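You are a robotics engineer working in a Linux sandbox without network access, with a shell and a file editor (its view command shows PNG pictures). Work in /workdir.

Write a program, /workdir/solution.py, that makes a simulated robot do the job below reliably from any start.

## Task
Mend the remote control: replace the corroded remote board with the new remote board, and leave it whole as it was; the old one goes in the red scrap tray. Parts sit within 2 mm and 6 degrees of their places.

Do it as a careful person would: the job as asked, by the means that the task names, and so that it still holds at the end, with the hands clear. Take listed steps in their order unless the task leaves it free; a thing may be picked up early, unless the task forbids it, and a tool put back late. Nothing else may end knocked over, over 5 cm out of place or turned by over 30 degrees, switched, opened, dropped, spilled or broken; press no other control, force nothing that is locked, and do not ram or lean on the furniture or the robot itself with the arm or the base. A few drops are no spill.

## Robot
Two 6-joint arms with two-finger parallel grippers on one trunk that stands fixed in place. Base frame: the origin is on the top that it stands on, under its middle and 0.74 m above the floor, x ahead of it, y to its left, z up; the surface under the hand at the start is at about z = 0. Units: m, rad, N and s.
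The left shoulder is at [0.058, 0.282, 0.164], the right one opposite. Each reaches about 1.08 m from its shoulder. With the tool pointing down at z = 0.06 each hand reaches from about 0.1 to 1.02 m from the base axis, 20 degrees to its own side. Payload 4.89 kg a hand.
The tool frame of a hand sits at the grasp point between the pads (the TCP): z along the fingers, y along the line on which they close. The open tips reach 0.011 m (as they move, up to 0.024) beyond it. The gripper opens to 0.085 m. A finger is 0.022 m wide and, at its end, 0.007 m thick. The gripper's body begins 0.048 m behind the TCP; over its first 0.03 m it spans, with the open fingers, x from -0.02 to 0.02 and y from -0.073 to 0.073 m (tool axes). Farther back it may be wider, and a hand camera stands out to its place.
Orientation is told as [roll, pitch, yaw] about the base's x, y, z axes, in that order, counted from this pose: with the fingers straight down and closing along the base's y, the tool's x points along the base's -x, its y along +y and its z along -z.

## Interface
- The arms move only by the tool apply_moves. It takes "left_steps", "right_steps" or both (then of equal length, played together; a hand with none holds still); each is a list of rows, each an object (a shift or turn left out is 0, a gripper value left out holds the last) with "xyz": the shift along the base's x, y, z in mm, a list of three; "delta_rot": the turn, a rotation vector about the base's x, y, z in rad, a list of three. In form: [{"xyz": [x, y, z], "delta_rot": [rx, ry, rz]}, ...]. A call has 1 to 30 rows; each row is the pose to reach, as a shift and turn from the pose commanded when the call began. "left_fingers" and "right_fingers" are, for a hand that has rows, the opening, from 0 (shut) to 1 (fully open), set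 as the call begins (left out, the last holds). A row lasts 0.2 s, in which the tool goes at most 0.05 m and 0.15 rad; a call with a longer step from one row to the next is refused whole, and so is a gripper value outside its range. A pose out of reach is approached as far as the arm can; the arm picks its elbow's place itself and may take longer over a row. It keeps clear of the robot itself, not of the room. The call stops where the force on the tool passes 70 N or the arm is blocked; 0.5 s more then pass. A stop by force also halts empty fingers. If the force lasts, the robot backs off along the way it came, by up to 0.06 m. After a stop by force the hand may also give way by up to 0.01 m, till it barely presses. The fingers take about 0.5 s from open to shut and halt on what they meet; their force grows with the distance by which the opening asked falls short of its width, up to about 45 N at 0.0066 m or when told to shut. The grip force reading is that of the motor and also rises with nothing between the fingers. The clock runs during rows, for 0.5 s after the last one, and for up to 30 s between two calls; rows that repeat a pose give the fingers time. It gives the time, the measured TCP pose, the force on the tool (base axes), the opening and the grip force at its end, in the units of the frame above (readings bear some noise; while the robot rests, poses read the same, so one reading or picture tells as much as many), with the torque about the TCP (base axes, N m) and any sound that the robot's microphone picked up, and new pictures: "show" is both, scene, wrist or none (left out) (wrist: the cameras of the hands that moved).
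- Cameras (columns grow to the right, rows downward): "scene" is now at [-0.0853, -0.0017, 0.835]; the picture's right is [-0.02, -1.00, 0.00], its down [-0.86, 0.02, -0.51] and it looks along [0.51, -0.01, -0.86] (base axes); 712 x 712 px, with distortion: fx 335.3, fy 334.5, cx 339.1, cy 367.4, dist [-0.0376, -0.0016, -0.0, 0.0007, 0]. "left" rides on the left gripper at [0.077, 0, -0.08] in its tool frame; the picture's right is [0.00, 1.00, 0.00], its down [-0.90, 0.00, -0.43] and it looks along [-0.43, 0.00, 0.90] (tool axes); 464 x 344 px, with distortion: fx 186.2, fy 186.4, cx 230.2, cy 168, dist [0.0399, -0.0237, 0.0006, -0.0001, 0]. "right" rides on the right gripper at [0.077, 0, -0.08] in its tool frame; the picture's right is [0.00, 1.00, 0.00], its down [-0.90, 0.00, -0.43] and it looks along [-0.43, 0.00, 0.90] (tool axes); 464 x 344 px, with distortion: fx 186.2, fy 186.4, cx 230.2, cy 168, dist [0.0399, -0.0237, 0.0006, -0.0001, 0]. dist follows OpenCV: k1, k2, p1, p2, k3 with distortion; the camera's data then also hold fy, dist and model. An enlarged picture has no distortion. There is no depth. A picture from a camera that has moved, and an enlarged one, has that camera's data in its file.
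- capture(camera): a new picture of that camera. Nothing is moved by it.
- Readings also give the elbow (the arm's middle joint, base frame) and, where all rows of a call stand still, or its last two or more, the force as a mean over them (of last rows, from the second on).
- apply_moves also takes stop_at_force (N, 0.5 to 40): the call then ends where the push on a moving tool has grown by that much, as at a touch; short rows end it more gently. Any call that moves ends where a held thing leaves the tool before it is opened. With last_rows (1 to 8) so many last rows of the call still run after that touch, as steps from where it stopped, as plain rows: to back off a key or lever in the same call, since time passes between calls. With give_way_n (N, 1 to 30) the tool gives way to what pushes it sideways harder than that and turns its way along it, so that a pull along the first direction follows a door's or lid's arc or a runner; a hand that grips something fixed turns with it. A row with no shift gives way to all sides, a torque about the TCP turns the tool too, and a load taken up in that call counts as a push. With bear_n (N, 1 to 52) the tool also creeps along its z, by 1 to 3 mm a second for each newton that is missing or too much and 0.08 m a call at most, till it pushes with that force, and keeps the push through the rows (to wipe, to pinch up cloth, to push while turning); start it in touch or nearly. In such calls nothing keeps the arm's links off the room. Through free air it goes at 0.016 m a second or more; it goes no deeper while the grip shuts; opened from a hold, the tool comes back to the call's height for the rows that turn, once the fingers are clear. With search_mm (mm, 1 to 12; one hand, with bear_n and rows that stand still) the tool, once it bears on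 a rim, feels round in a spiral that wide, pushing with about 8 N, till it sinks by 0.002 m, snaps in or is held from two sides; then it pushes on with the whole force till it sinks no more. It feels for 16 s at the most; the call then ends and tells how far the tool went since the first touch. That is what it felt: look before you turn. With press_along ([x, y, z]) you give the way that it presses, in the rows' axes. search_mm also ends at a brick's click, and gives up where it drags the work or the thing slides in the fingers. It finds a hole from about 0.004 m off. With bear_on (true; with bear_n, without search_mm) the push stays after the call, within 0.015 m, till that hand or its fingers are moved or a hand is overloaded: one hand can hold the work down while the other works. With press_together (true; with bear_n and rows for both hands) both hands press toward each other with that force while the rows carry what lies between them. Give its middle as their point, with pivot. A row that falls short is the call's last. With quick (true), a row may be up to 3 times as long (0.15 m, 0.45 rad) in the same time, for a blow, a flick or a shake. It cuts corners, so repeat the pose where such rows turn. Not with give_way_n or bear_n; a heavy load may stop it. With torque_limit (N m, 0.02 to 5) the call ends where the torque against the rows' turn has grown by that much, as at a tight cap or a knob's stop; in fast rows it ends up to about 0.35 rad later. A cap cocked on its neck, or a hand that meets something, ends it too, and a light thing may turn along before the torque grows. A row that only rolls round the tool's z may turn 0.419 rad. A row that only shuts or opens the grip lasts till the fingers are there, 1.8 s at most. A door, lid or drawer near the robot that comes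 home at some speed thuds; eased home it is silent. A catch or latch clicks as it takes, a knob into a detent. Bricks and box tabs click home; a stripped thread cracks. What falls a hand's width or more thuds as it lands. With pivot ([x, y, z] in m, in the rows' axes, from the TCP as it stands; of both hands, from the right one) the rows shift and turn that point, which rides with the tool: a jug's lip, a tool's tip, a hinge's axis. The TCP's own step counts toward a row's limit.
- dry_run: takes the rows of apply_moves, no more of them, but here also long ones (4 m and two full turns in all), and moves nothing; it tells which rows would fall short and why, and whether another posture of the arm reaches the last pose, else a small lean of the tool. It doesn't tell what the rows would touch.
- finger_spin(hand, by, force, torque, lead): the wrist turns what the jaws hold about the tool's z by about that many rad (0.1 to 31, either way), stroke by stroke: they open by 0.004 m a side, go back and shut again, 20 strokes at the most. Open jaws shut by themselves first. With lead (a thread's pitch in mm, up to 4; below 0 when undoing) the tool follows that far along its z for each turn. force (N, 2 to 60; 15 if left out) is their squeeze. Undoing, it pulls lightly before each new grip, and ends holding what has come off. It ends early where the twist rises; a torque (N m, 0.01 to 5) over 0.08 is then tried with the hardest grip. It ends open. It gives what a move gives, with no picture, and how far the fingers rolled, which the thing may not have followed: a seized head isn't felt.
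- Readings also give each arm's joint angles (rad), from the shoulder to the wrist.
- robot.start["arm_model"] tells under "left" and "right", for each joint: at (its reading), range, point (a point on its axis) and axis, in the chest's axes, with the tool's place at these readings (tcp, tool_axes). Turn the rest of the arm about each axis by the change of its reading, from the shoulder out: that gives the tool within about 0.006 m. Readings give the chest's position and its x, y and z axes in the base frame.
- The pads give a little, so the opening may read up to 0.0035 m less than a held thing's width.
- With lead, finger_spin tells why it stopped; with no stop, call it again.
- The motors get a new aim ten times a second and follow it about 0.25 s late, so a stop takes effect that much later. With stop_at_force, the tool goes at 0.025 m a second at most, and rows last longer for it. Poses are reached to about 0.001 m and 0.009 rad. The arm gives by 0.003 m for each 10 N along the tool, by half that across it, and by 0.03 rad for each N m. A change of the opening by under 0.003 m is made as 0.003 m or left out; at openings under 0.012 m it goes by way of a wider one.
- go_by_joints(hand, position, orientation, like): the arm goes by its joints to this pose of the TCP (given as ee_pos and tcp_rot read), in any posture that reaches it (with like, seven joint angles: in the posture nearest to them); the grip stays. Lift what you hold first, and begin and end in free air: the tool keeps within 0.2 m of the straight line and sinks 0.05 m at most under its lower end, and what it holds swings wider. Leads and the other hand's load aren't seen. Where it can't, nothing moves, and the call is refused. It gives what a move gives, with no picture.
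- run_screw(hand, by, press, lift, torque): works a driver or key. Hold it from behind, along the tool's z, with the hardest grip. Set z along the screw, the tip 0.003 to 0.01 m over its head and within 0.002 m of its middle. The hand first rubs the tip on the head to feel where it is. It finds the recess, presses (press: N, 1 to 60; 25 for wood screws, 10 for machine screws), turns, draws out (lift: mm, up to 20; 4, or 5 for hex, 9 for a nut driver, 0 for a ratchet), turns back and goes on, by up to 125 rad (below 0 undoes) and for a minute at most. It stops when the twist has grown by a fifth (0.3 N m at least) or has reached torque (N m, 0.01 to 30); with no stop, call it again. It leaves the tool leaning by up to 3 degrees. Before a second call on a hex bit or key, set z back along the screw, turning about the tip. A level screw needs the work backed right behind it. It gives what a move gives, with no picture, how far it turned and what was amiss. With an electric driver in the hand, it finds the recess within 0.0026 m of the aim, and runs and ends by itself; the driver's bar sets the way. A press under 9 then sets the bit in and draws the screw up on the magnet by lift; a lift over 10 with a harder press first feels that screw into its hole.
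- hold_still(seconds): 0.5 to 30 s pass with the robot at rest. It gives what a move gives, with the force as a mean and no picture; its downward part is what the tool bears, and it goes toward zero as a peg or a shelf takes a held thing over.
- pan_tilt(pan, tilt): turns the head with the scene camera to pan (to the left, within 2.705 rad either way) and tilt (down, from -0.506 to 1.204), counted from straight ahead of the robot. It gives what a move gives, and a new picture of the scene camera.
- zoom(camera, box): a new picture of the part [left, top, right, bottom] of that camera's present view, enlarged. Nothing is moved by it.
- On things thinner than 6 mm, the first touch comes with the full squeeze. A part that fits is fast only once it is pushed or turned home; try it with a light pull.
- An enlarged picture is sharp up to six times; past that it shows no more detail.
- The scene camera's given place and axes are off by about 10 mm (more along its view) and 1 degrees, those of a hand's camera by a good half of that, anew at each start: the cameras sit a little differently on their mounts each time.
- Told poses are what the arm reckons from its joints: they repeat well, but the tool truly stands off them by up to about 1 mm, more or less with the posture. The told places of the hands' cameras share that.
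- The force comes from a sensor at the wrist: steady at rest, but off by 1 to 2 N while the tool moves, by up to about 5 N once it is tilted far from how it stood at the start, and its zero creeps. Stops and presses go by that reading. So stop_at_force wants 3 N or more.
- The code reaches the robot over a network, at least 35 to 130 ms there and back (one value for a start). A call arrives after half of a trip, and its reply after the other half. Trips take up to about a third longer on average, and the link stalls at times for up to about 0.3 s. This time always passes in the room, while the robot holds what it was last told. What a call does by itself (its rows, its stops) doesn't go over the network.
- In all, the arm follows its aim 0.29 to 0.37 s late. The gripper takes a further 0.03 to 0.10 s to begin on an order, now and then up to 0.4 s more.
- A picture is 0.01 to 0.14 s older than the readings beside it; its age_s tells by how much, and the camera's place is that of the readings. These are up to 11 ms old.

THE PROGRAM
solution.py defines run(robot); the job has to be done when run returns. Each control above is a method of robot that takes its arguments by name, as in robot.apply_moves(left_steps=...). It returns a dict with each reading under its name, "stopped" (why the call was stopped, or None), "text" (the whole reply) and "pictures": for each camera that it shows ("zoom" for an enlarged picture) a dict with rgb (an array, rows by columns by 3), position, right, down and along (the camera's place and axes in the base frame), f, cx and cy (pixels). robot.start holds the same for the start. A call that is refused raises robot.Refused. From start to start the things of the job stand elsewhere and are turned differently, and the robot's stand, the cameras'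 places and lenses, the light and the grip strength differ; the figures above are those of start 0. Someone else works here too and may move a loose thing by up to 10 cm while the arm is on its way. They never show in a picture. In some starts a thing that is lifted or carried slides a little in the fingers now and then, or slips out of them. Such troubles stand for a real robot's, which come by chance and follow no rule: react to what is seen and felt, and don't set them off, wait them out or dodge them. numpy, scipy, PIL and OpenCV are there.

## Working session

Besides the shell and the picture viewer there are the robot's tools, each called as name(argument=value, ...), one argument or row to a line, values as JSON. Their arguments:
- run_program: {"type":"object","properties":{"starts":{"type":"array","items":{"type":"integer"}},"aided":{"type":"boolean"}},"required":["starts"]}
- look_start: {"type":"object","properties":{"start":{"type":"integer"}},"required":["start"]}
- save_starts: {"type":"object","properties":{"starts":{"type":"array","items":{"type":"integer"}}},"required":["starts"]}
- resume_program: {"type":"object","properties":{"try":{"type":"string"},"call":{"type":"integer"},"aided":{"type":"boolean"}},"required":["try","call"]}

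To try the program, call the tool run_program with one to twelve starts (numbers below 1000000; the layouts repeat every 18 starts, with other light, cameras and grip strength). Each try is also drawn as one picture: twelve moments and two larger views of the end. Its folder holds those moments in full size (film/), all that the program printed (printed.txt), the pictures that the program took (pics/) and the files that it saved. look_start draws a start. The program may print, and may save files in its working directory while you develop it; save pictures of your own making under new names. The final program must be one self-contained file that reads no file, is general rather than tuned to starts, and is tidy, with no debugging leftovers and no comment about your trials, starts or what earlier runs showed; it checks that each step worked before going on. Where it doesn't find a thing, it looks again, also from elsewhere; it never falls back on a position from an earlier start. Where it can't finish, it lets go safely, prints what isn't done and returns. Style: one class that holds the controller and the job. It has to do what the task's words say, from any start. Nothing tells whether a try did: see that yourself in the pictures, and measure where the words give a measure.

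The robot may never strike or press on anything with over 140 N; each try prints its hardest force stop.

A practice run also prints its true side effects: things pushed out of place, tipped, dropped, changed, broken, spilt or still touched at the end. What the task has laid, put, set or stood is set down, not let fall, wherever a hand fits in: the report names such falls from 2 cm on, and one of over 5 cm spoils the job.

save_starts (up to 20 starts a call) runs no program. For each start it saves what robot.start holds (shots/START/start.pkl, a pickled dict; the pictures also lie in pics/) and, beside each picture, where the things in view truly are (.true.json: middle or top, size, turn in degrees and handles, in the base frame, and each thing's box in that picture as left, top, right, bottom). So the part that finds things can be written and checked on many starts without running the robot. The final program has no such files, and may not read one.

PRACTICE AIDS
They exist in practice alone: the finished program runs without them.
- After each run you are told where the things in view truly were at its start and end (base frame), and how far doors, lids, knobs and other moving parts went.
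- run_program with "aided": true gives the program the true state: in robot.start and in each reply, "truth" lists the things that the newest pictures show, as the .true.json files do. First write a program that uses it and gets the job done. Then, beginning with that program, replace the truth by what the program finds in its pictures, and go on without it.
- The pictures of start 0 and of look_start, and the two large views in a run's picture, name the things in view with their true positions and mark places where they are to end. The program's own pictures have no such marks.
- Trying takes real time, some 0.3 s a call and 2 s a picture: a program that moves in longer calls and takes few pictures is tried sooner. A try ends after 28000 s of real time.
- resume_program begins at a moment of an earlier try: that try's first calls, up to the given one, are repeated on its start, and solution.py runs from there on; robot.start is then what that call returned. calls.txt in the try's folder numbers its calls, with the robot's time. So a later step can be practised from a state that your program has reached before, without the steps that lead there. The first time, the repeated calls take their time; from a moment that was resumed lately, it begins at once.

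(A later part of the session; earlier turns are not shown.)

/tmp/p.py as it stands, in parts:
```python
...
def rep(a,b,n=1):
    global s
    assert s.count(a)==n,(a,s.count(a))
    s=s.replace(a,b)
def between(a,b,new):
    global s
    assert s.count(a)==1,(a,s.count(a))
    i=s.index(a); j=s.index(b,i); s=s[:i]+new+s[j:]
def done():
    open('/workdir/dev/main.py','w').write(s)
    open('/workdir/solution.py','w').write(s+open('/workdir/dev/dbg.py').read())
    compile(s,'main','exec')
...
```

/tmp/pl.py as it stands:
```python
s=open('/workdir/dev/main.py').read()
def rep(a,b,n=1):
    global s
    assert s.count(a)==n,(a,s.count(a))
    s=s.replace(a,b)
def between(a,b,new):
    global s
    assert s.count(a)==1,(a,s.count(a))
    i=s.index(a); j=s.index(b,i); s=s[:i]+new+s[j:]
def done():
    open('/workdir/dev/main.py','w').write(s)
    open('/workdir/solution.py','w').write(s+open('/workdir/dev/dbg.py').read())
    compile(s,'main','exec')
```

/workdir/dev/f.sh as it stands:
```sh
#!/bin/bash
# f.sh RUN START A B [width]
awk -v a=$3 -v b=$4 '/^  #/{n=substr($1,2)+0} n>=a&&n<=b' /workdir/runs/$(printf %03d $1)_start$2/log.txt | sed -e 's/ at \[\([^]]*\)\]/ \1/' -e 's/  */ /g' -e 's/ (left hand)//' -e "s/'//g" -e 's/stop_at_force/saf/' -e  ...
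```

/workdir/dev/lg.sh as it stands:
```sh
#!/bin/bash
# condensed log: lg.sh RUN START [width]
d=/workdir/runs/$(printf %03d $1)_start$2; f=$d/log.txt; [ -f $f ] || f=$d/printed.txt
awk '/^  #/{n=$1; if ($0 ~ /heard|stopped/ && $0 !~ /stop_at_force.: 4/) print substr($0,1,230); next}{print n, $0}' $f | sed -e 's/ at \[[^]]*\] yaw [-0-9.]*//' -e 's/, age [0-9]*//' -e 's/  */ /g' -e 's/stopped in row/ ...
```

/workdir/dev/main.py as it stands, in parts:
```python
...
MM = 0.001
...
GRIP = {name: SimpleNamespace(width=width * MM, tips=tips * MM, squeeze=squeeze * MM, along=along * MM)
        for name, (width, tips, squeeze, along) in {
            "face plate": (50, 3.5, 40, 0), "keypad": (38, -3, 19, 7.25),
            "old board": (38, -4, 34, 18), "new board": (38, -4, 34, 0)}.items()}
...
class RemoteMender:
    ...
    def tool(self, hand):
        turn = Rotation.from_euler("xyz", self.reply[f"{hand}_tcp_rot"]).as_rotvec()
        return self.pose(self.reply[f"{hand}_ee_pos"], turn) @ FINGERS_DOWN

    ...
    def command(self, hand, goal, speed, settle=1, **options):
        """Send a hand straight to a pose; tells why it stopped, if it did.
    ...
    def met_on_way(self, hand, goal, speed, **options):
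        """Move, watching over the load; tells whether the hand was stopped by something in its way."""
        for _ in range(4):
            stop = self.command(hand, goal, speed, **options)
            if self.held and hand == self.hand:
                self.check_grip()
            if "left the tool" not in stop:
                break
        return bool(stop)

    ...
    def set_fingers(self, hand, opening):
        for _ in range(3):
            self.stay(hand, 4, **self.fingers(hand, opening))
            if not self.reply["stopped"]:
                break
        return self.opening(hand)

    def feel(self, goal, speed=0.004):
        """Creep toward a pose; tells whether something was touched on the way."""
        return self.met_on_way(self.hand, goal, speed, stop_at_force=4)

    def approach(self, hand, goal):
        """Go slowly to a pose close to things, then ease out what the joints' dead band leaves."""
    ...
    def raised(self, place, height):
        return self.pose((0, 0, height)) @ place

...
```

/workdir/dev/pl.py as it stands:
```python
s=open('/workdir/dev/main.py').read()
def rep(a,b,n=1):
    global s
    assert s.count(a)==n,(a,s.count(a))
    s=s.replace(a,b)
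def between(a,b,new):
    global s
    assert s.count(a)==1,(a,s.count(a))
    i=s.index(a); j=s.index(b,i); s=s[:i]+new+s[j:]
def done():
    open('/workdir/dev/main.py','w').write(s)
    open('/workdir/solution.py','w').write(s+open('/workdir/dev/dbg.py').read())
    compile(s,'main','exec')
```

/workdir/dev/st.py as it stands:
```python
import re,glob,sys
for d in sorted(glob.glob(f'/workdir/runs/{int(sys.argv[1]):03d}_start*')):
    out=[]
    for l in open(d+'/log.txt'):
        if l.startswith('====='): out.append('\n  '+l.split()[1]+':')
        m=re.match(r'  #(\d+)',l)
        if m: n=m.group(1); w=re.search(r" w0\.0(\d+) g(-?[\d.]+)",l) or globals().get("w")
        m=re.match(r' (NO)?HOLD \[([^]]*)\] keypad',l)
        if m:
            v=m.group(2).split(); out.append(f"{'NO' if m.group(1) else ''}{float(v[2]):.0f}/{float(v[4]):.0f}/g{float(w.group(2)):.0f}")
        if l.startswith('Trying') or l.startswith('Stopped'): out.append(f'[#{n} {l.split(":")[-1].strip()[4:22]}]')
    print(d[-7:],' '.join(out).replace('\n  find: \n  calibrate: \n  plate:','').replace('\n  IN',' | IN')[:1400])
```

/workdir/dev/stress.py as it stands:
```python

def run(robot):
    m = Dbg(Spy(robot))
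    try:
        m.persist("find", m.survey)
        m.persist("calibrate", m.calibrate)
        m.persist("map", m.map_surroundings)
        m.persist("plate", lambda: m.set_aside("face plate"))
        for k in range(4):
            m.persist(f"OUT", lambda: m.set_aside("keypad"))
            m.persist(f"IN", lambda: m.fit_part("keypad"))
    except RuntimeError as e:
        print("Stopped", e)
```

```bash
cd /workdir; python3 dev/st.py 46 | grep -v ": $"; n=$(dev/lg.sh 46 29 | grep -m1 "== OUT" | sed 's/#\([0-9]*\).*/\1/'); dev/f.sh 46 29 $((n+8)) $((n+70)) 150
```

```text
start29 
  OUT: 30/-14/g8 NO30/-14/g7 30/-25/g7  | IN: 21/-6/g15 21/-0/g15 20/-2/g15 
  OUT: 29/6/g7 [#160 keypad slipped out] 21/-4/g15 NO21/-4/g15 21/-8/g15  | IN: 19/0/g13 20/3/g14 19/-0/g13 
  OUT: 24/1/g13 NO24/1/g12 24/2/g12  | IN: 21/-5/g15 20/-3/g14 20/-0/g14 
  OUT: 23/5/g13 NO23/5/g12 23/5/g12  | IN: NO19/0/g13 21/-4/g14 20/-3/g14
start31 
  OUT: 28/-4/g7 NO28/-4/g8 28/-9/g7  | IN: 22/-6/g12 22/-9/g12 22/-8/g12 
  OUT: [#165 fingers did not cl] 27/-11/g10 NO27/-11/g10 28/-28/g10  | IN: 20/3/g13 20/1/g13 20/3/g13 
  OUT: 24/16/g10 28/-25/g10 28/-32/g10  | IN: 22/-12/g13 22/-13/g13 21/-11/g12 
  OUT: 27/-7/g7 NO27/-7/g8 28/-15/g8  | IN: 21/4/g13 22/-14/g13 22/-15/g13
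 #81 144s l n5 [0.2948 -0.0364 0.0571] [0.002 -0.004 -1.445] F[-0.1 0.0 0.1] w0.046 g0.0 {saf: 7} 
 #82 145s l n1 [0.2948 -0.0364 0.0572] [0.002 -0.004 -1.445] F[-0.3 -0.1 0.0] w0.046 g0.0 {show: wrist} 
 ACCEPT [1.0 0.26 0.24] keypad 294.1 -29.1 27.2 yaw -82.6 tilt 0.3 | ERR xy [0.1 0.9] z 0.2 yaw 0.4 (tilt 0)
 #83 147s l n4 [0.2948 -0.0364 0.0498] [0.002 -0.004 -1.445] F[-0.1 -0.1 -0.2] w0.046 g0.0 {saf: 7} 
 #84 149s l n4 [0.2949 -0.0365 0.051] [0.002 -0.005 -1.445] F[-0.2 0.5 2.9] w0.0293 g2.7 {left_fingers: 0.328} 
 #85 150s l n3 [0.2946 -0.0362 0.0565] [0.002 -0.004 -1.445] F[-0.3 0.1 -0.5] w0.0293 g2.9 
 #86 152s l n4 [0.2945 -0.0362 0.0566] [0.002 -0.004 -1.445] F[-0.6 0.0 0.1] w0.0208 g7.3 {left_fingers: 0.223} 
 #87 153s l n3 [0.2947 -0.0362 0.068] [0.002 -0.004 -1.445] F[-0.3 0.0 -0.5] w0.0208 g7.7 
 #88 154s l n1 [0.2948 -0.0362 0.068] [0.002 -0.004 -1.445] F[-0.3 0.1 -0.6] w0.0208 g7.6 {show: wrist} 
 HOLD [ 7.7 0.2 30. -14.5 -13.9 0.8] keypad 294.1 -28.7 38. yaw -82.8 tilt 1.4 | ERR xy [0.1 1.3] z 1.0 yaw 0.2 (tilt 3)
 #89 156s l n2 [0.2945 -0.036 0.0764] [0.002 -0.004 -1.445] F[-0.1 -0.2 -0.5] w0.0208 g7.6 
 #90 162s l n26 [0.3262 -0.2279 0.0777] [-0.018 0.014 -1.565] F[0.1 -0.1 -0.1] w0.0208 g6.9 
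 #91 163s l n1 [0.3263 -0.2279 0.0779] [-0.018 0.014 -1.565] F[0.0 -0.2 0.0] w0.0208 g7.4 {show: wrist} 
 NOHOLD [ 7.7 0.2 30. -14.5 -13.9 0.8] keypad 325.9 -219.8 48. yaw -89.7 tilt 0.2 | ERR xy [-0.1 1.2] z 1.0 yaw 0.3 (tilt 2)
 ACCEPT [1.0 0.43 0.28] rest 2 272.6 -211.1 6.8 yaw -89.9 tilt 0.0
 #92 166s l n8 [0.2728 -0.2333 0.0747] [-0.018 0.014 -1.565] F[0.3 0.0 -0.2] w0.0208 g7.1 
 #93 168s l n3 [0.2726 -0.2334 0.0684] [-0.011 0.014 -1.572] F[-0.1 0.0 -0.4] w0.0208 g6.9 {saf: 7} 
 #94 168s l n1 [0.2727 -0.2333 0.0684] [-0.011 0.014 -1.572] F[-0.2 0.1 0.0] w0.0208 g7.4 {show: wrist} 
 HOLD [ 7.2 0.3 29.7 -18.8 -25.1 1. ] keypad 272.7 -225.7 38.8 yaw -90.1 tilt 0.8 | ERR xy [-0.3 1.3] z 1.8 yaw -0.1 (tilt 2)
 #95 172s l n8 [0.2728 -0.2333 0.0503] [-0.01 0.023 -1.572] F[0.0 -0.1 0.2] w0.0208 g7.5 {saf: 7} 
 #96 175s l n13 [0.2731 -0.2332 0.0447] [-0.01 0.023 -1.572] F[-0.1 0.0 -0.1] w0.0208 g7.6 {saf: 4} [row 12: F
 #97 177s l n4 [0.2731 -0.2332 0.0447] [-0.01 0.023 -1.572] F[0.0 0.3 0.2] w0.0456 g0.0 {left_fingers: 0.539} 
 #98 179s l n6 [0.2728 -0.2328 0.0798] [-0.01 0.023 -1.572] F[-0.2 -0.1 -0.2] w0.0456 g0.2 
 #99 180s l n2 [0.2728 -0.245 0.0794] [0.0 0.0 -1.573] F[0.1 0.4 0.0] w0.0852 g0.0 {left_fingers: 1.0} 
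 #100 181s l n4 [0.273 -0.2453 0.0694] [0.0 0.0 -1.573] F[-0.3 -0.4 -0.1] w0.0852 g0.1 {saf: 7} 
 #101 182s l n1 [0.273 -0.2453 0.0696] [0.0 0.0 -1.573] F[-0.3 -0.4 0.0] w0.0852 g0.1 {show: wrist} 
 ACCEPT [0.86 0.21 0.18] keypad 272.8 -225.6 15.2 yaw -90.1 tilt 0.2 | ERR xy [-0.2 0.4] z 0.2 yaw -0.1 (tilt 0)
===== IN
 #102 184s l n3 [0.2732 -0.2451 0.0792] [0.0 0.0 -1.573] F[0.1 -0.1 -0.7] w0.0852 g0.0 
 #103 186s l n7 [0.2971 -0.0494 0.0798] [0.0 0.004 -1.44] F[-0.5 -0.1 0.2] w0.0852 g0.1 {left_fingers: 1.0} 
 #104 187s l n4 [0.2975 -0.0496 0.0695] [0.0 0.004 -1.442] F[-0.1 0.0 0.1] w0.0852 g0.0 {saf: 7} 
 #105 188s l n1 [0.2974 -0.0496 0.0696] [0.0 0.004 -1.442] F[-0.1 0.1 0.4] w0.0852 g0.0 {show: wrist} 
 ACCEPT [0.98 0.52 0.27] body 294.2 -29.2 6.8 yaw -82.7 tilt 0.0 | ERR xy [-0.3 1. ] z -0.2 yaw 0.3 (tilt 0)
 #106 190s l n3 [0.2974 -0.0496 0.0794] [0.0 0.004 -1.442] F[-0.4 -0.1 -0.6] w0.0852 g0.0 
 #107 192s l n7 [0.2721 -0.2459 0.0793] [0.002 -0.003 -1.569] F[-0.1 0.2 -0.3] w0.0852 g0.0 {left_fingers: 1.0} 
 #108 193s l n3 [0.2736 -0.2459 0.069] [0.002 -0.003 -1.578] F[-0.2 -0.4 0.2] w0.0852 g0.1 {saf: 7} 
 #109 194s l n1 [0.2735 -0.2459 0.0691] [0.002 -0.003 -1.576] F[-0.1 -0.3 0.0] w0.0852 g0.1 {show: wrist} 
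 ACCEPT [0.8 0.22 0.19 0.8] keypad 272.8 -225.4 15.1 yaw -90.1 tilt 0.5 | ERR xy [-0.2 0.6] z 0.1 yaw -0.1 (tilt 0)
 #110 196s l n3 [0.2735 -0.2459 0.0793] [0.002 -0.003 -1.576] F[-0.1 0.1 -0.1] w0.0852 g0.0 
 #111 197s l n2 [0.2734 -0.2325 0.0795] [0.002 -0.005 -1.576] F[-0.3 0.1 -0.2] w0.0464 g0.0 {left_fingers: 0.539} 
 #112 199s l n6 [0.2733 -0.2327 0.0569] [0.002 -0.003 -1.576] F[-0.2 0.1 0.1] w0.0464 g0.1 {saf: 7} 
 #113 201s l n5 [0.2734 -0.2328 0.0451] [0.002 -0.003 -1.576] F[-0.3 0.0 0.1] w0.0464 g0.1 {saf: 7} 
 #114 202s l n2 [0.2724 -0.2327 0.0453] [0.002 -0.003 -1.576] F[-0.1 0.2 -0.2] w0.0464 g0.0 
 #115 203s l n1 [0.2724 -0.2327 0.0452] [0.002 -0.003 -1.576] F[-0.1 0.0 0.1] w0.0464 g0.0 {show: wrist} 
 ACCEPT [0.78 0.18 0.16] keypad 273. -225.5 15.3 yaw -90.0 tilt 0.5 | ERR xy [-0. 0.5] z 0.3 yaw 0.0 (tilt 0)
 #116 204s l n5 [0.2725 -0.2328 0.0335] [0.002 -0.003 -1.567] F[0.1 0.1 -0.1] w0.0464 g0.1 {saf: 7} 
 #117 206s l n2 [0.2736 -0.2328 0.0347] [0.002 -0.003 -1.567] F[-0.3 0.1 -0.2] w0.0464 g0.1 
 #118 207s l n2 [0.2725 -0.2327 0.0346] [0.002 -0.003 -1.567] F[0.0 0.0 -0.1] w0.0464 g0.1 
 #119 208s l n2 [0.2726 -0.2327 0.0346] [0.002 -0.003 -1.567] F[0.1 -0.1 -0.2] w0.0464 g0.1 
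 #120 210s l n4 [0.2731 -0.2328 0.036] [-0.004 -0.004 -1.567] F[-0.1 0.8 3.8] w0.0276 g4.7 {left_fingers: 0.328} 
 #121 211s l n3 [0.2731 -0.2323 0.0397] [0.007 0.003 -1.574] F[-0.5 0.0 -0.4] w0.0276 g3.9 
 #122 213s l n4 [0.2731 -0.2324 0.0395] [0.007 0.003 -1.574] F[-0.3 -0.2 -0.6] w0.0223 g14.4 {left_fingers: 0.223} 
 #123 214s l n5 [0.2731 -0.2324 0.0685] [0.007 0.003 -1.574] F[-0.3 -0.3 -0.7] w0.0223 g14.0 
 #124 215s l n1 [0.273 -0.2323 0.0684] [0.007 0.003 -1.574] F[-0.2 0.0 -0.6] w0.0223 g14.7 {show: wrist} 
 HOLD [ 7.5 -0.3 21. -3.6 -6.1 4.9] keypad 272.9 -224.7 47.4 yaw -90.5 tilt 0.6 | ERR xy [-0.1 1.3] z 1.4 yaw -0.5 (tilt 2)
 #125 219s l n10 [0.2985 -0.0597 0.0688] [-0.009 0.007 -1.437] F[-0.2 -0.2 -0.7] w0.0223 g14.6 
 #126 220s l n1 [0.2984 -0.0598 0.0687] [-0.009 0.007 -1.437] F[-0.2 -0.1 -0.7] w0.0223 g14.7 {show: wrist} 
 HOLD [ 7.5 -0.1 20.9 -13.1 -0.3 1.8] keypad 297.1 -52.2 47.8 yaw -82.4 tilt 0.5 | ERR xy [0.1 0.8] z 0.8 yaw -0.4 (tilt 1)
 ACCEPT [0.78 0.22 0.17] body 294.3 -29.2 6.8 yaw -82.7 tilt 0.0 | ERR xy [-0.2 1. ] z -0.2 yaw 0.3 (tilt 0)
 #127 222s l n3 [0.2954 -0.0368 0.0685] [-0.019 0.0 -1.436] F[0.2 -0.2 -0.5] w0.0223 g14.1 
 #128 223s l n2 [0.2951 -0.0368 0.0648] [-0.01 -0.001 -1.445] F[-0.3 -0.2 0.0] w0.0223 g14.3 {saf: 7} 
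 #129 224s l n1 [0.2952 -0.0368 0.0649] [-0.01 -0.001 -1.445] F[0.0 -0.4 0.0] w0.0223 g14.9 {show: wrist} 
 HOLD [ 7.8 0.1 20.5 -13.9 -2.2 2.3] keypad 294.2 -29.1 44.4 yaw -82.9 tilt 0.3 | ERR xy [0.2 1.9] z 1.4 yaw 0.1 (tilt 1)
 #130 226s l n3 [0.2952 -0.0368 0.059] [-0.01 -0.001 -1.445] F[-0.3 -0.2 -0.1] w0.0223 g14.8 {saf: 7} 
 #131 228s l n3 [0.2953 -0.0369 0.0549] [-0.01 -0.001 -1.445] F[0.0 0.1 0.0] w0.0223 g14.3 {saf: 7} 
 #132 230s l n10 [0.2947 -0.0367 0.0506] [-0.008 -0.001 -1.445] F[-0.1 0.0 0.7] w0.0223 g14.1 {saf: 4} [row 9: F
 #133 232s l n4 [0.2948 -0.0368 0.0506] [-0.016 0.0 -1.445] F[0.0 -0.1 -0.1] w0.0464 g0.1 {left_fingers: 0.539} 
 #134 234s l n5 [0.2952 -0.0368 0.0797] [-0.016 0.0 -1.445] F[-0.3 -0.2 -0.5] w0.0464 g0.0 
 #135 235s l n2 [0.2959 -0.0491 0.0795] [0.0 -0.002 -1.445] F[0.0 0.3 -0.3] w0.0852 g0.0 {left_fingers: 1.0} 
 #136 236s l n4 [0.2959 -0.049 0.0692] [-0.002 -0.002 -1.445] F[-0.3 -0.1 0.0] w0.0852 g0.1 {saf: 7} 
 #137 237s l n1 [0.2959 -0.049 0.0693] [-0.002 -0.004 -1.445] F[-0.2 0.0 0.0] w0.0852 g0.0 {show: wrist} 
 ACCEPT [1.0 0.24 0.24] keypad 294.3 -29.2 27. yaw -82.8 tilt 0.4 | ERR xy [0.3 0.8] z 0.0 yaw 0.2 (tilt 0)
 ACCEPT [0.98 0.28 0.26] body 294.4 -29.2 6.8 yaw -82.7 tilt 0.0 | ERR xy [-0.1 1. ] z -0.2 yaw 0.3 (tilt 0)
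===== OUT
 #138 239s l n3 [0.2961 -0.049 0.0792] [-0.002 -0.004 -1.445] F[-0.1 0.2 -0.5] w0.0852 g0.1 
 #139 240s l n2 [0.2971 -0.0488 0.0792] [-0.002 -0.004 -1.445] F[-0.1 0.2 -0.4] w0.0852 g0.0 {left_fingers: 1.0} 
 #140 241s l n4 [0.2972 -0.0488 0.0694] [-0.002 -0.002 -1.445] F[-0.1 0.3 0.3] w0.0852 g0.1 {saf: 7} 
 #141 242s l n1 [0.2972 -0.0488 0.0695] [-0.002 -0.004 -1.445] F[-0.1 0.2 0.3] w0.0852 g0.0 {show: wrist} 
 ACCEPT [1.0 0.24 0.17] keypad 294.3 -29.4 27. yaw -82.8 tilt 0.3 | ERR xy [0.3 0.6] z 0.0 yaw 0.2 (tilt 0)
 #142 244s l n3 [0.2962 -0.0492 0.0794] [0.0 -0.004 -1.445] F[-0.1 0.1 -0.2] w0.0852 g0.1 
 #143 245s l n2 [0.2953 -0.0367 0.0793] [-0.002 -0.004 -1.445] F[-0.1 -0.4 -0.3] w0.0464 g0.0 {left_fingers: 0.539} 
```

```bash
cd /workdir && cat dev/pl.py - > /tmp/p.py <<'EOF'
between('''        if part == "keypad" and seated:
''','''        self.in_hand = inv(self.tool(self.hand)) @ place
''','''        if part == "keypad" and seated:
            # The board under it is just as wide: close over the board's edges, then go down on to it.
            self.approach(self.hand, self.raised(grip, 1.0 * MM - tips))
            self.set_fingers(self.hand, 34 * MM)
            self.feel(self.raised(self.aims[self.hand], -3 * MM))
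        elif GRIP[part].tips < 0 and tips > -2 * MM:
            self.approach(self.hand, self.raised(grip, 2 * MM))
            self.feel(self.raised(grip, -3 * MM))
        else:
            self.approach(self.hand, grip)
''')
rep('''            self.command(self.hand, self.raised(grip, 7 * MM), 0.02)
''','''            self.command(self.hand, self.raised(self.tool(self.hand), 7 * MM), 0.02)
''')
done()
EOF
python3 /tmp/p.py; sed -i 's/range(4)/range(3)/' dev/stress.py; cat dev/main.py dev/dbg.py dev/stress.py > solution.py
```

```text
(no output)
```

run_program(
  starts=[29,31,37,12,43,24],
  aided=true,
)

```text
start 29: the program ran to its end; ended at 510 s after 339 calls; force stops 1, the hardest at 70 N; side effects: none; picture: runs/047_start29/film.png
truly, at the start (base frame, m): remote body middle [0.296, -0.051, 0.02], turned -83.0 degrees; new remote board middle [0.422, -0.211, 0.016], turned -90.0 degrees; rubber keypad middle [0.294, -0.031, 0.032], turned -83.0 degrees; face plate middle [0.294, -0.031, 0.026], turned -83.0 degrees; red scrap tray top [0.356, 0.208, 0.011], turned 90.0 degrees; remote control leaflet middle [0.61, -0.07, 0.133], turned -88.0 degrees; scrap tray middle [0.356, 0.208, 0.016], turned -90.0 degrees; job board middle [0.347, -0.002, 0.008], turned -90.0 degrees
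truly, at the end (base frame, m): remote body middle [0.296, -0.05, 0.02], turned -84.0 degrees; new remote board middle [0.422, -0.211, 0.016], turned -90.0 degrees; rubber keypad middle [0.295, -0.031, 0.032], turned -84.0 degrees; face plate middle [0.348, -0.227, 0.013], turned -90.0 degrees; corroded remote board middle [0.295, -0.031, 0.026], turned -84.0 degrees; red scrap tray top [0.356, 0.208, 0.011], turned 90.0 degrees; job board middle [0.347, -0.002, 0.008], turned -90.0 degrees; scrap tray middle [0.356, 0.208, 0.016], turned -90.0 degrees; remote control leaflet middle [0.61, -0.07, 0.133], turned -88.0 degrees
Trying again to OUT: the fingers did not close on the keypad.
Trying again to OUT: the fingers did not close on the keypad.
Trying again to OUT: the fingers did not close on the keypad.
Trying again to OUT: the fingers did not close on the keypad.
Trying again to OUT: the fingers did not close on the keypad.
Trying again to OUT: the fingers did not close on the keypad.
Trying again to OUT: the fingers did not close on the keypad.
Trying again to OUT: the fingers did not close on the keypad.
Trying again to OUT: the fingers did not close on the keypad.
Trying again to OUT: the fingers did not close on the keypad.
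Trying again to OUT: the fingers did not close on the keypad.
Trying again to OUT: the fingers did not close on the keypad.
Trying again to OUT: the fingers did not close on the keypad.
Trying again to OUT: the fingers did not close on the keypad.
Stopped

start 31: the program ran to its end; ended at 476 s after 323 calls; force stops 0; side effects: none; picture: runs/047_start31/film.png
truly, at the start (base frame, m): remote body middle [0.264, 0.095, 0.02], turned -46.0 degrees; new remote board middle [0.317, -0.149, 0.016], turned -92.0 degrees; rubber keypad middle [0.25, 0.109, 0.032], turned -46.0 degrees; face plate middle [0.25, 0.109, 0.026], turned -46.0 degrees; red scrap tray top [0.265, 0.273, 0.011], turned 88.0 degrees; remote control leaflet middle [0.506, 0.125, 0.133], turned -91.0 degrees; scrap tray middle [0.265, 0.273, 0.016], turned -92.0 degrees; blue t-shirt middle [0.404, 0.701, 0.046], its own corners (two of the hem, then the upper outer ends) [[0.361, 0.603, 0.002], [0.38, 0.635, 0.001], [0.444, 0.605, 0.03], [0.429, 0.605, 0.004]], the middle of its top edge [0.425, 0.76, 0.079], 13% lying open
truly, at the end (base frame, m): remote body middle [0.263, 0.094, 0.02], turned -46.0 degrees; new remote board middle [0.317, -0.149, 0.016], turned -92.0 degrees; rubber keypad middle [0.249, 0.108, 0.032], turned -46.0 degrees; face plate middle [0.241, -0.147, 0.013], turned -92.0 degrees; red scrap tray top [0.265, 0.273, 0.011], turned 88.0 degrees; job board middle [0.249, 0.063, 0.008], turned -92.0 degrees; scrap tray middle [0.265, 0.273, 0.016], turned -92.0 degrees; remote control leaflet middle [0.506, 0.125, 0.133], turned -91.0 degrees
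Trying again to OUT: the fingers did not close on the keypad.
Trying again to OUT: the fingers did not close on the keypad.
Trying again to OUT: the fingers did not close on the keypad.
Trying again to OUT: the fingers did not close on the keypad.
Trying again to OUT: the fingers did not close on the keypad.
Trying again to OUT: the fingers did not close on the keypad.
Trying again to OUT: the fingers did not close on the keypad.
Trying again to OUT: the fingers did not close on the keypad.
Trying again to OUT: the fingers did not close on the keypad.
Trying again to OUT: the fingers did not close on the keypad.
Trying again to OUT: the fingers did not close on the keypad.
Trying again to OUT: the fingers did not close on the keypad.
Trying again to OUT: the fingers did not close on the keypad.
Trying again to OUT: the fingers did not close on the keypad.
Stopped

start 37: the program ran to its end; ended at 935 s after 592 calls; force stops 0; side effects: none; picture: runs/047_start37/film.png
truly, at the start (base frame, m): remote body middle [0.338, 0.059, 0.02], turned -130.0 degrees; new remote board middle [0.386, -0.205, 0.016], turned -98.0 degrees; rubber keypad middle [0.351, 0.074, 0.032], turned -130.0 degrees; face plate middle [0.351, 0.074, 0.026], turned -130.0 degrees; red scrap tray top [0.381, 0.22, 0.011], turned 82.0 degrees; remote control leaflet middle [0.625, 0.015, 0.133], turned -90.0 degrees; scrap tray middle [0.381, 0.22, 0.016], turned -98.0 degrees; job board middle [0.341, 0.014, 0.008], turned -98.0 degrees
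truly, at the end (base frame, m): remote body middle [0.342, 0.056, 0.02], turned -131.0 degrees; new remote board middle [0.386, -0.205, 0.016], turned -98.0 degrees; rubber keypad middle [0.355, 0.071, 0.032], turned -131.0 degrees; face plate middle [0.31, -0.195, 0.013], turned -98.0 degrees; red scrap tray top [0.381, 0.22, 0.011], turned 82.0 degrees; job board middle [0.341, 0.013, 0.008], turned -98.0 degrees; scrap tray middle [0.381, 0.22, 0.016], turned -98.0 degrees; remote control leaflet middle [0.625, 0.015, 0.133], turned -90.0 degrees
Trying again to OUT: the fingers did not close on the keypad.
Trying again to OUT: the fingers did not close on the keypad.
Trying again to OUT: the fingers did not close on the keypad.
Trying again to OUT: the fingers did not close on the keypad.
Trying again to OUT: the fingers did not close on the keypad.
Trying again to OUT: the fingers did not close on the keypad.
Trying again to OUT: the fingers did not close on the keypad.
Trying again to OUT: the fingers did not close on the keypad.
Trying again to OUT: the fingers did not close on the keypad.
Trying again to OUT: the fingers did not close on the keypad.
Trying again to OUT: the fingers did not close on the keypad.
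Trying again to OUT: the fingers did not close on the keypad.
Trying again to OUT: the fingers did not close on the keypad.
Trying again to OUT: the fingers did not close on the keypad.
Trying again to OUT: the fingers did not close on the keypad.
Trying again to OUT: the fingers did not close on the keypad.
Trying again to OUT: the fingers did not close on the keypad.
Trying again to OUT: the fingers did not close on the keypad.
Trying again to OUT: the fingers did not close on the keypad.
Trying again to OUT: the fingers did not close on the keypad.
Trying again to OUT: the fingers did not close on the keypad.
Trying again to OUT: the fingers did not close on the keypad.
Trying again to OUT: the fingers did not close on the keypad.
Trying again to OUT: the fingers did not close on the keypad.
Trying again to OUT: the fingers did not close on the keypad.
Trying again to OUT: the fingers did not close on the keypad.
Stopped

start 12: the program ran to its end; ended at 902 s after 606 calls; force stops 0; side effects: none; picture: runs/047_start12/film.png
truly, at the start (base frame, m): remote body middle [0.335, -0.053, 0.02], turned -66.0 degrees; new remote board middle [0.442, -0.197, 0.016], turned -85.0 degrees; rubber keypad middle [0.326, -0.035, 0.032], turned -66.0 degrees; face plate middle [0.326, -0.035, 0.026], turned -66.0 degrees; red scrap tray top [0.344, 0.216, 0.011], turned 95.0 degrees; remote control leaflet middle [0.62, 0.07, 0.133], turned -91.0 degrees; scrap tray middle [0.344, 0.216, 0.016], turned -85.0 degrees; job board middle [0.35, 0.006, 0.008], turned -85.0 degrees
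truly, at the end (base frame, m): remote body middle [0.333, -0.053, 0.02], turned -65.0 degrees; new remote board middle [0.442, -0.197, 0.016], turned -85.0 degrees; rubber keypad middle [0.324, -0.035, 0.032], turned -64.0 degrees; face plate middle [0.293, -0.21, 0.013], turned -85.0 degrees; corroded remote board middle [0.325, -0.035, 0.026], turned -65.0 degrees; red scrap tray top [0.344, 0.216, 0.011], turned 95.0 degrees; job board middle [0.351, 0.006, 0.008], turned -85.0 degrees; scrap tray middle [0.344, 0.216, 0.016], turned -85.0 degrees; remote control leaflet middle [0.62, 0.07, 0.133], turned -91.0 degrees
Trying again to OUT: the fingers did not close on the keypad.
Trying again to OUT: the fingers did not close on the keypad.
Trying again to OUT: the fingers did not close on the keypad.
Trying again to OUT: the fingers did not close on the keypad.
Trying again to OUT: the fingers did not close on the keypad.
Trying again to OUT: the fingers did not close on the keypad.
Trying again to OUT: the fingers did not close on the keypad.
Trying again to OUT: the fingers did not close on the keypad.
Trying again to OUT: the fingers did not close on the keypad.
Trying again to OUT: the fingers did not close on the keypad.
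Trying again to IN: the keypad does not sit in its place.
Trying again to IN: the fingers did not close on the keypad.
Trying again to IN: the fingers did not close on the keypad.
Trying again to IN: the fingers did not close on the keypad.
Trying again to IN: the fingers did not close on the keypad.
Trying again to IN: the fingers did not close on the keypad.
Trying again to IN: the fingers did not close on the keypad.
Trying again to IN: the fingers did not close on the keypad.
Trying again to IN: the fingers did not close on the keypad.
Trying again to IN: the fingers did not close on the keypad.
Trying again to IN: the fingers did not close on the keypad.
Trying again to IN: the fingers did not close on the keypad.
Trying again to IN: the fingers did not close on the keypad.
Trying again to IN: the fingers did not close on the keypad.
Stopped

start 43: the program ran to its end; ended at 877 s after 565 calls; force stops 0; side effects: none; picture: runs/047_start43/film.png
truly, at the start (base frame, m): remote body middle [0.284, 0.037, 0.02], turned -124.0 degrees; new remote board middle [0.364, -0.142, 0.016], turned -92.0 degrees; rubber keypad middle [0.295, 0.054, 0.032], turned -124.0 degrees; face plate middle [0.295, 0.054, 0.026], turned -124.0 degrees; red scrap tray top [0.31, 0.28, 0.011], turned 88.0 degrees; remote control leaflet middle [0.544, -0.043, 0.133], turned -92.0 degrees; scrap tray middle [0.31, 0.28, 0.016], turned -92.0 degrees; job board middle [0.295, 0.07, 0.008], turned -92.0 degrees
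truly, at the end (base frame, m): remote body middle [0.282, 0.037, 0.02], turned -123.0 degrees; new remote board middle [0.364, -0.142, 0.016], turned -92.0 degrees; rubber keypad middle [0.293, 0.054, 0.032], turned -123.0 degrees; face plate middle [0.289, -0.141, 0.013], turned -92.0 degrees; corroded remote board middle [0.293, 0.054, 0.026], turned -124.0 degrees; red scrap tray top [0.31, 0.28, 0.011], turned 88.0 degrees; job board middle [0.295, 0.07, 0.008], turned -92.0 degrees; scrap tray middle [0.31, 0.28, 0.016], turned -92.0 degrees; remote control leaflet middle [0.544, -0.043, 0.133], turned -92.0 degrees
Trying again to OUT: the fingers did not close on the keypad.
Trying again to OUT: the fingers did not close on the keypad.
Trying again to OUT: the fingers did not close on the keypad.
Trying again to OUT: the fingers did not close on the keypad.
Trying again to OUT: the fingers did not close on the keypad.
Trying again to OUT: the fingers did not close on the keypad.
Trying again to OUT: the fingers did not close on the keypad.
Trying again to OUT: the fingers did not close on the keypad.
Trying again to OUT: the fingers did not close on the keypad.
Trying again to OUT: the fingers did not close on the keypad.
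Trying again to OUT: the fingers did not close on the keypad.
Trying again to OUT: the fingers did not close on the keypad.
Trying again to OUT: the fingers did not close on the keypad.
Trying again to OUT: the fingers did not close on the keypad.
Trying again to OUT: the fingers did not close on the keypad.
Trying again to OUT: the fingers did not close on the keypad.
Trying again to OUT: the fingers did not close on the keypad.
Trying again to OUT: the fingers did not close on the keypad.
Trying again to OUT: the fingers did not close on the keypad.
Trying again to OUT: the fingers did not close on the keypad.
Trying again to OUT: the fingers did not close on the keypad.
Trying again to OUT: the fingers did not close on the keypad.
Trying again to OUT: the fingers did not close on the keypad.
Stopped

start 24: the program ran to its end; ended at 506 s after 309 calls; force stops 0; side effects: none; picture: runs/047_start24/film.png
truly, at the start (base frame, m): remote body middle [0.332, -0.004, 0.02], turned -103.0 degrees; new remote board middle [0.406, -0.196, 0.016], turned -90.0 degrees; rubber keypad middle [0.337, 0.016, 0.032], turned -103.0 degrees; face plate middle [0.337, 0.016, 0.026], turned -103.0 degrees; red scrap tray top [0.342, 0.224, 0.011], turned 90.0 degrees; remote control leaflet middle [0.598, 0.077, 0.133], turned -85.0 degrees; scrap tray middle [0.342, 0.224, 0.016], turned -90.0 degrees; blue t-shirt middle [0.504, 0.651, 0.046], its own corners (two of the hem, then the upper outer ends) [[0.461, 0.553, 0.002], [0.48, 0.585, 0.001], [0.544, 0.555, 0.03], [0.529, 0.555, 0.004]], the middle of its top edge [0.525, 0.71, 0.079], 13% lying open; job board middle [0.332, 0.014, 0.008], turned -90.0 degrees
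truly, at the end (base frame, m): remote body middle [0.331, -0.004, 0.02], turned -103.0 degrees; new remote board middle [0.406, -0.196, 0.016], turned -90.0 degrees; rubber keypad middle [0.335, 0.016, 0.032], turned -103.0 degrees; face plate middle [0.332, -0.198, 0.013], turned -90.0 degrees; corroded remote board middle [0.336, 0.015, 0.026], turned -103.0 degrees; red scrap tray top [0.342, 0.224, 0.011], turned 90.0 degrees; job board middle [0.332, 0.014, 0.008], turned -90.0 degrees; scrap tray middle [0.342, 0.224, 0.016], turned -90.0 degrees; remote control leaflet middle [0.598, 0.077, 0.133], turned -85.0 degrees
Trying again to OUT: the fingers did not close on the keypad.
Trying again to OUT: the fingers did not close on the keypad.
Trying again to OUT: the fingers did not close on the keypad.
Trying again to OUT: the fingers did not close on the keypad.
Trying again to OUT: the fingers did not close on the keypad.
Trying again to OUT: the fingers did not close on the keypad.
Trying again to OUT: the fingers did not close on the keypad.
Trying again to OUT: the fingers did not close on the keypad.
Trying again to OUT: the fingers did not close on the keypad.
Trying again to OUT: the fingers did not close on the keypad.
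Trying again to OUT: the fingers did not close on the keypad.
Trying again to OUT: the fingers did not close on the keypad.
Trying again to OUT: the fingers did not close on the keypad.
Trying again to OUT: the fingers did not close on the keypad.
Stopped
```

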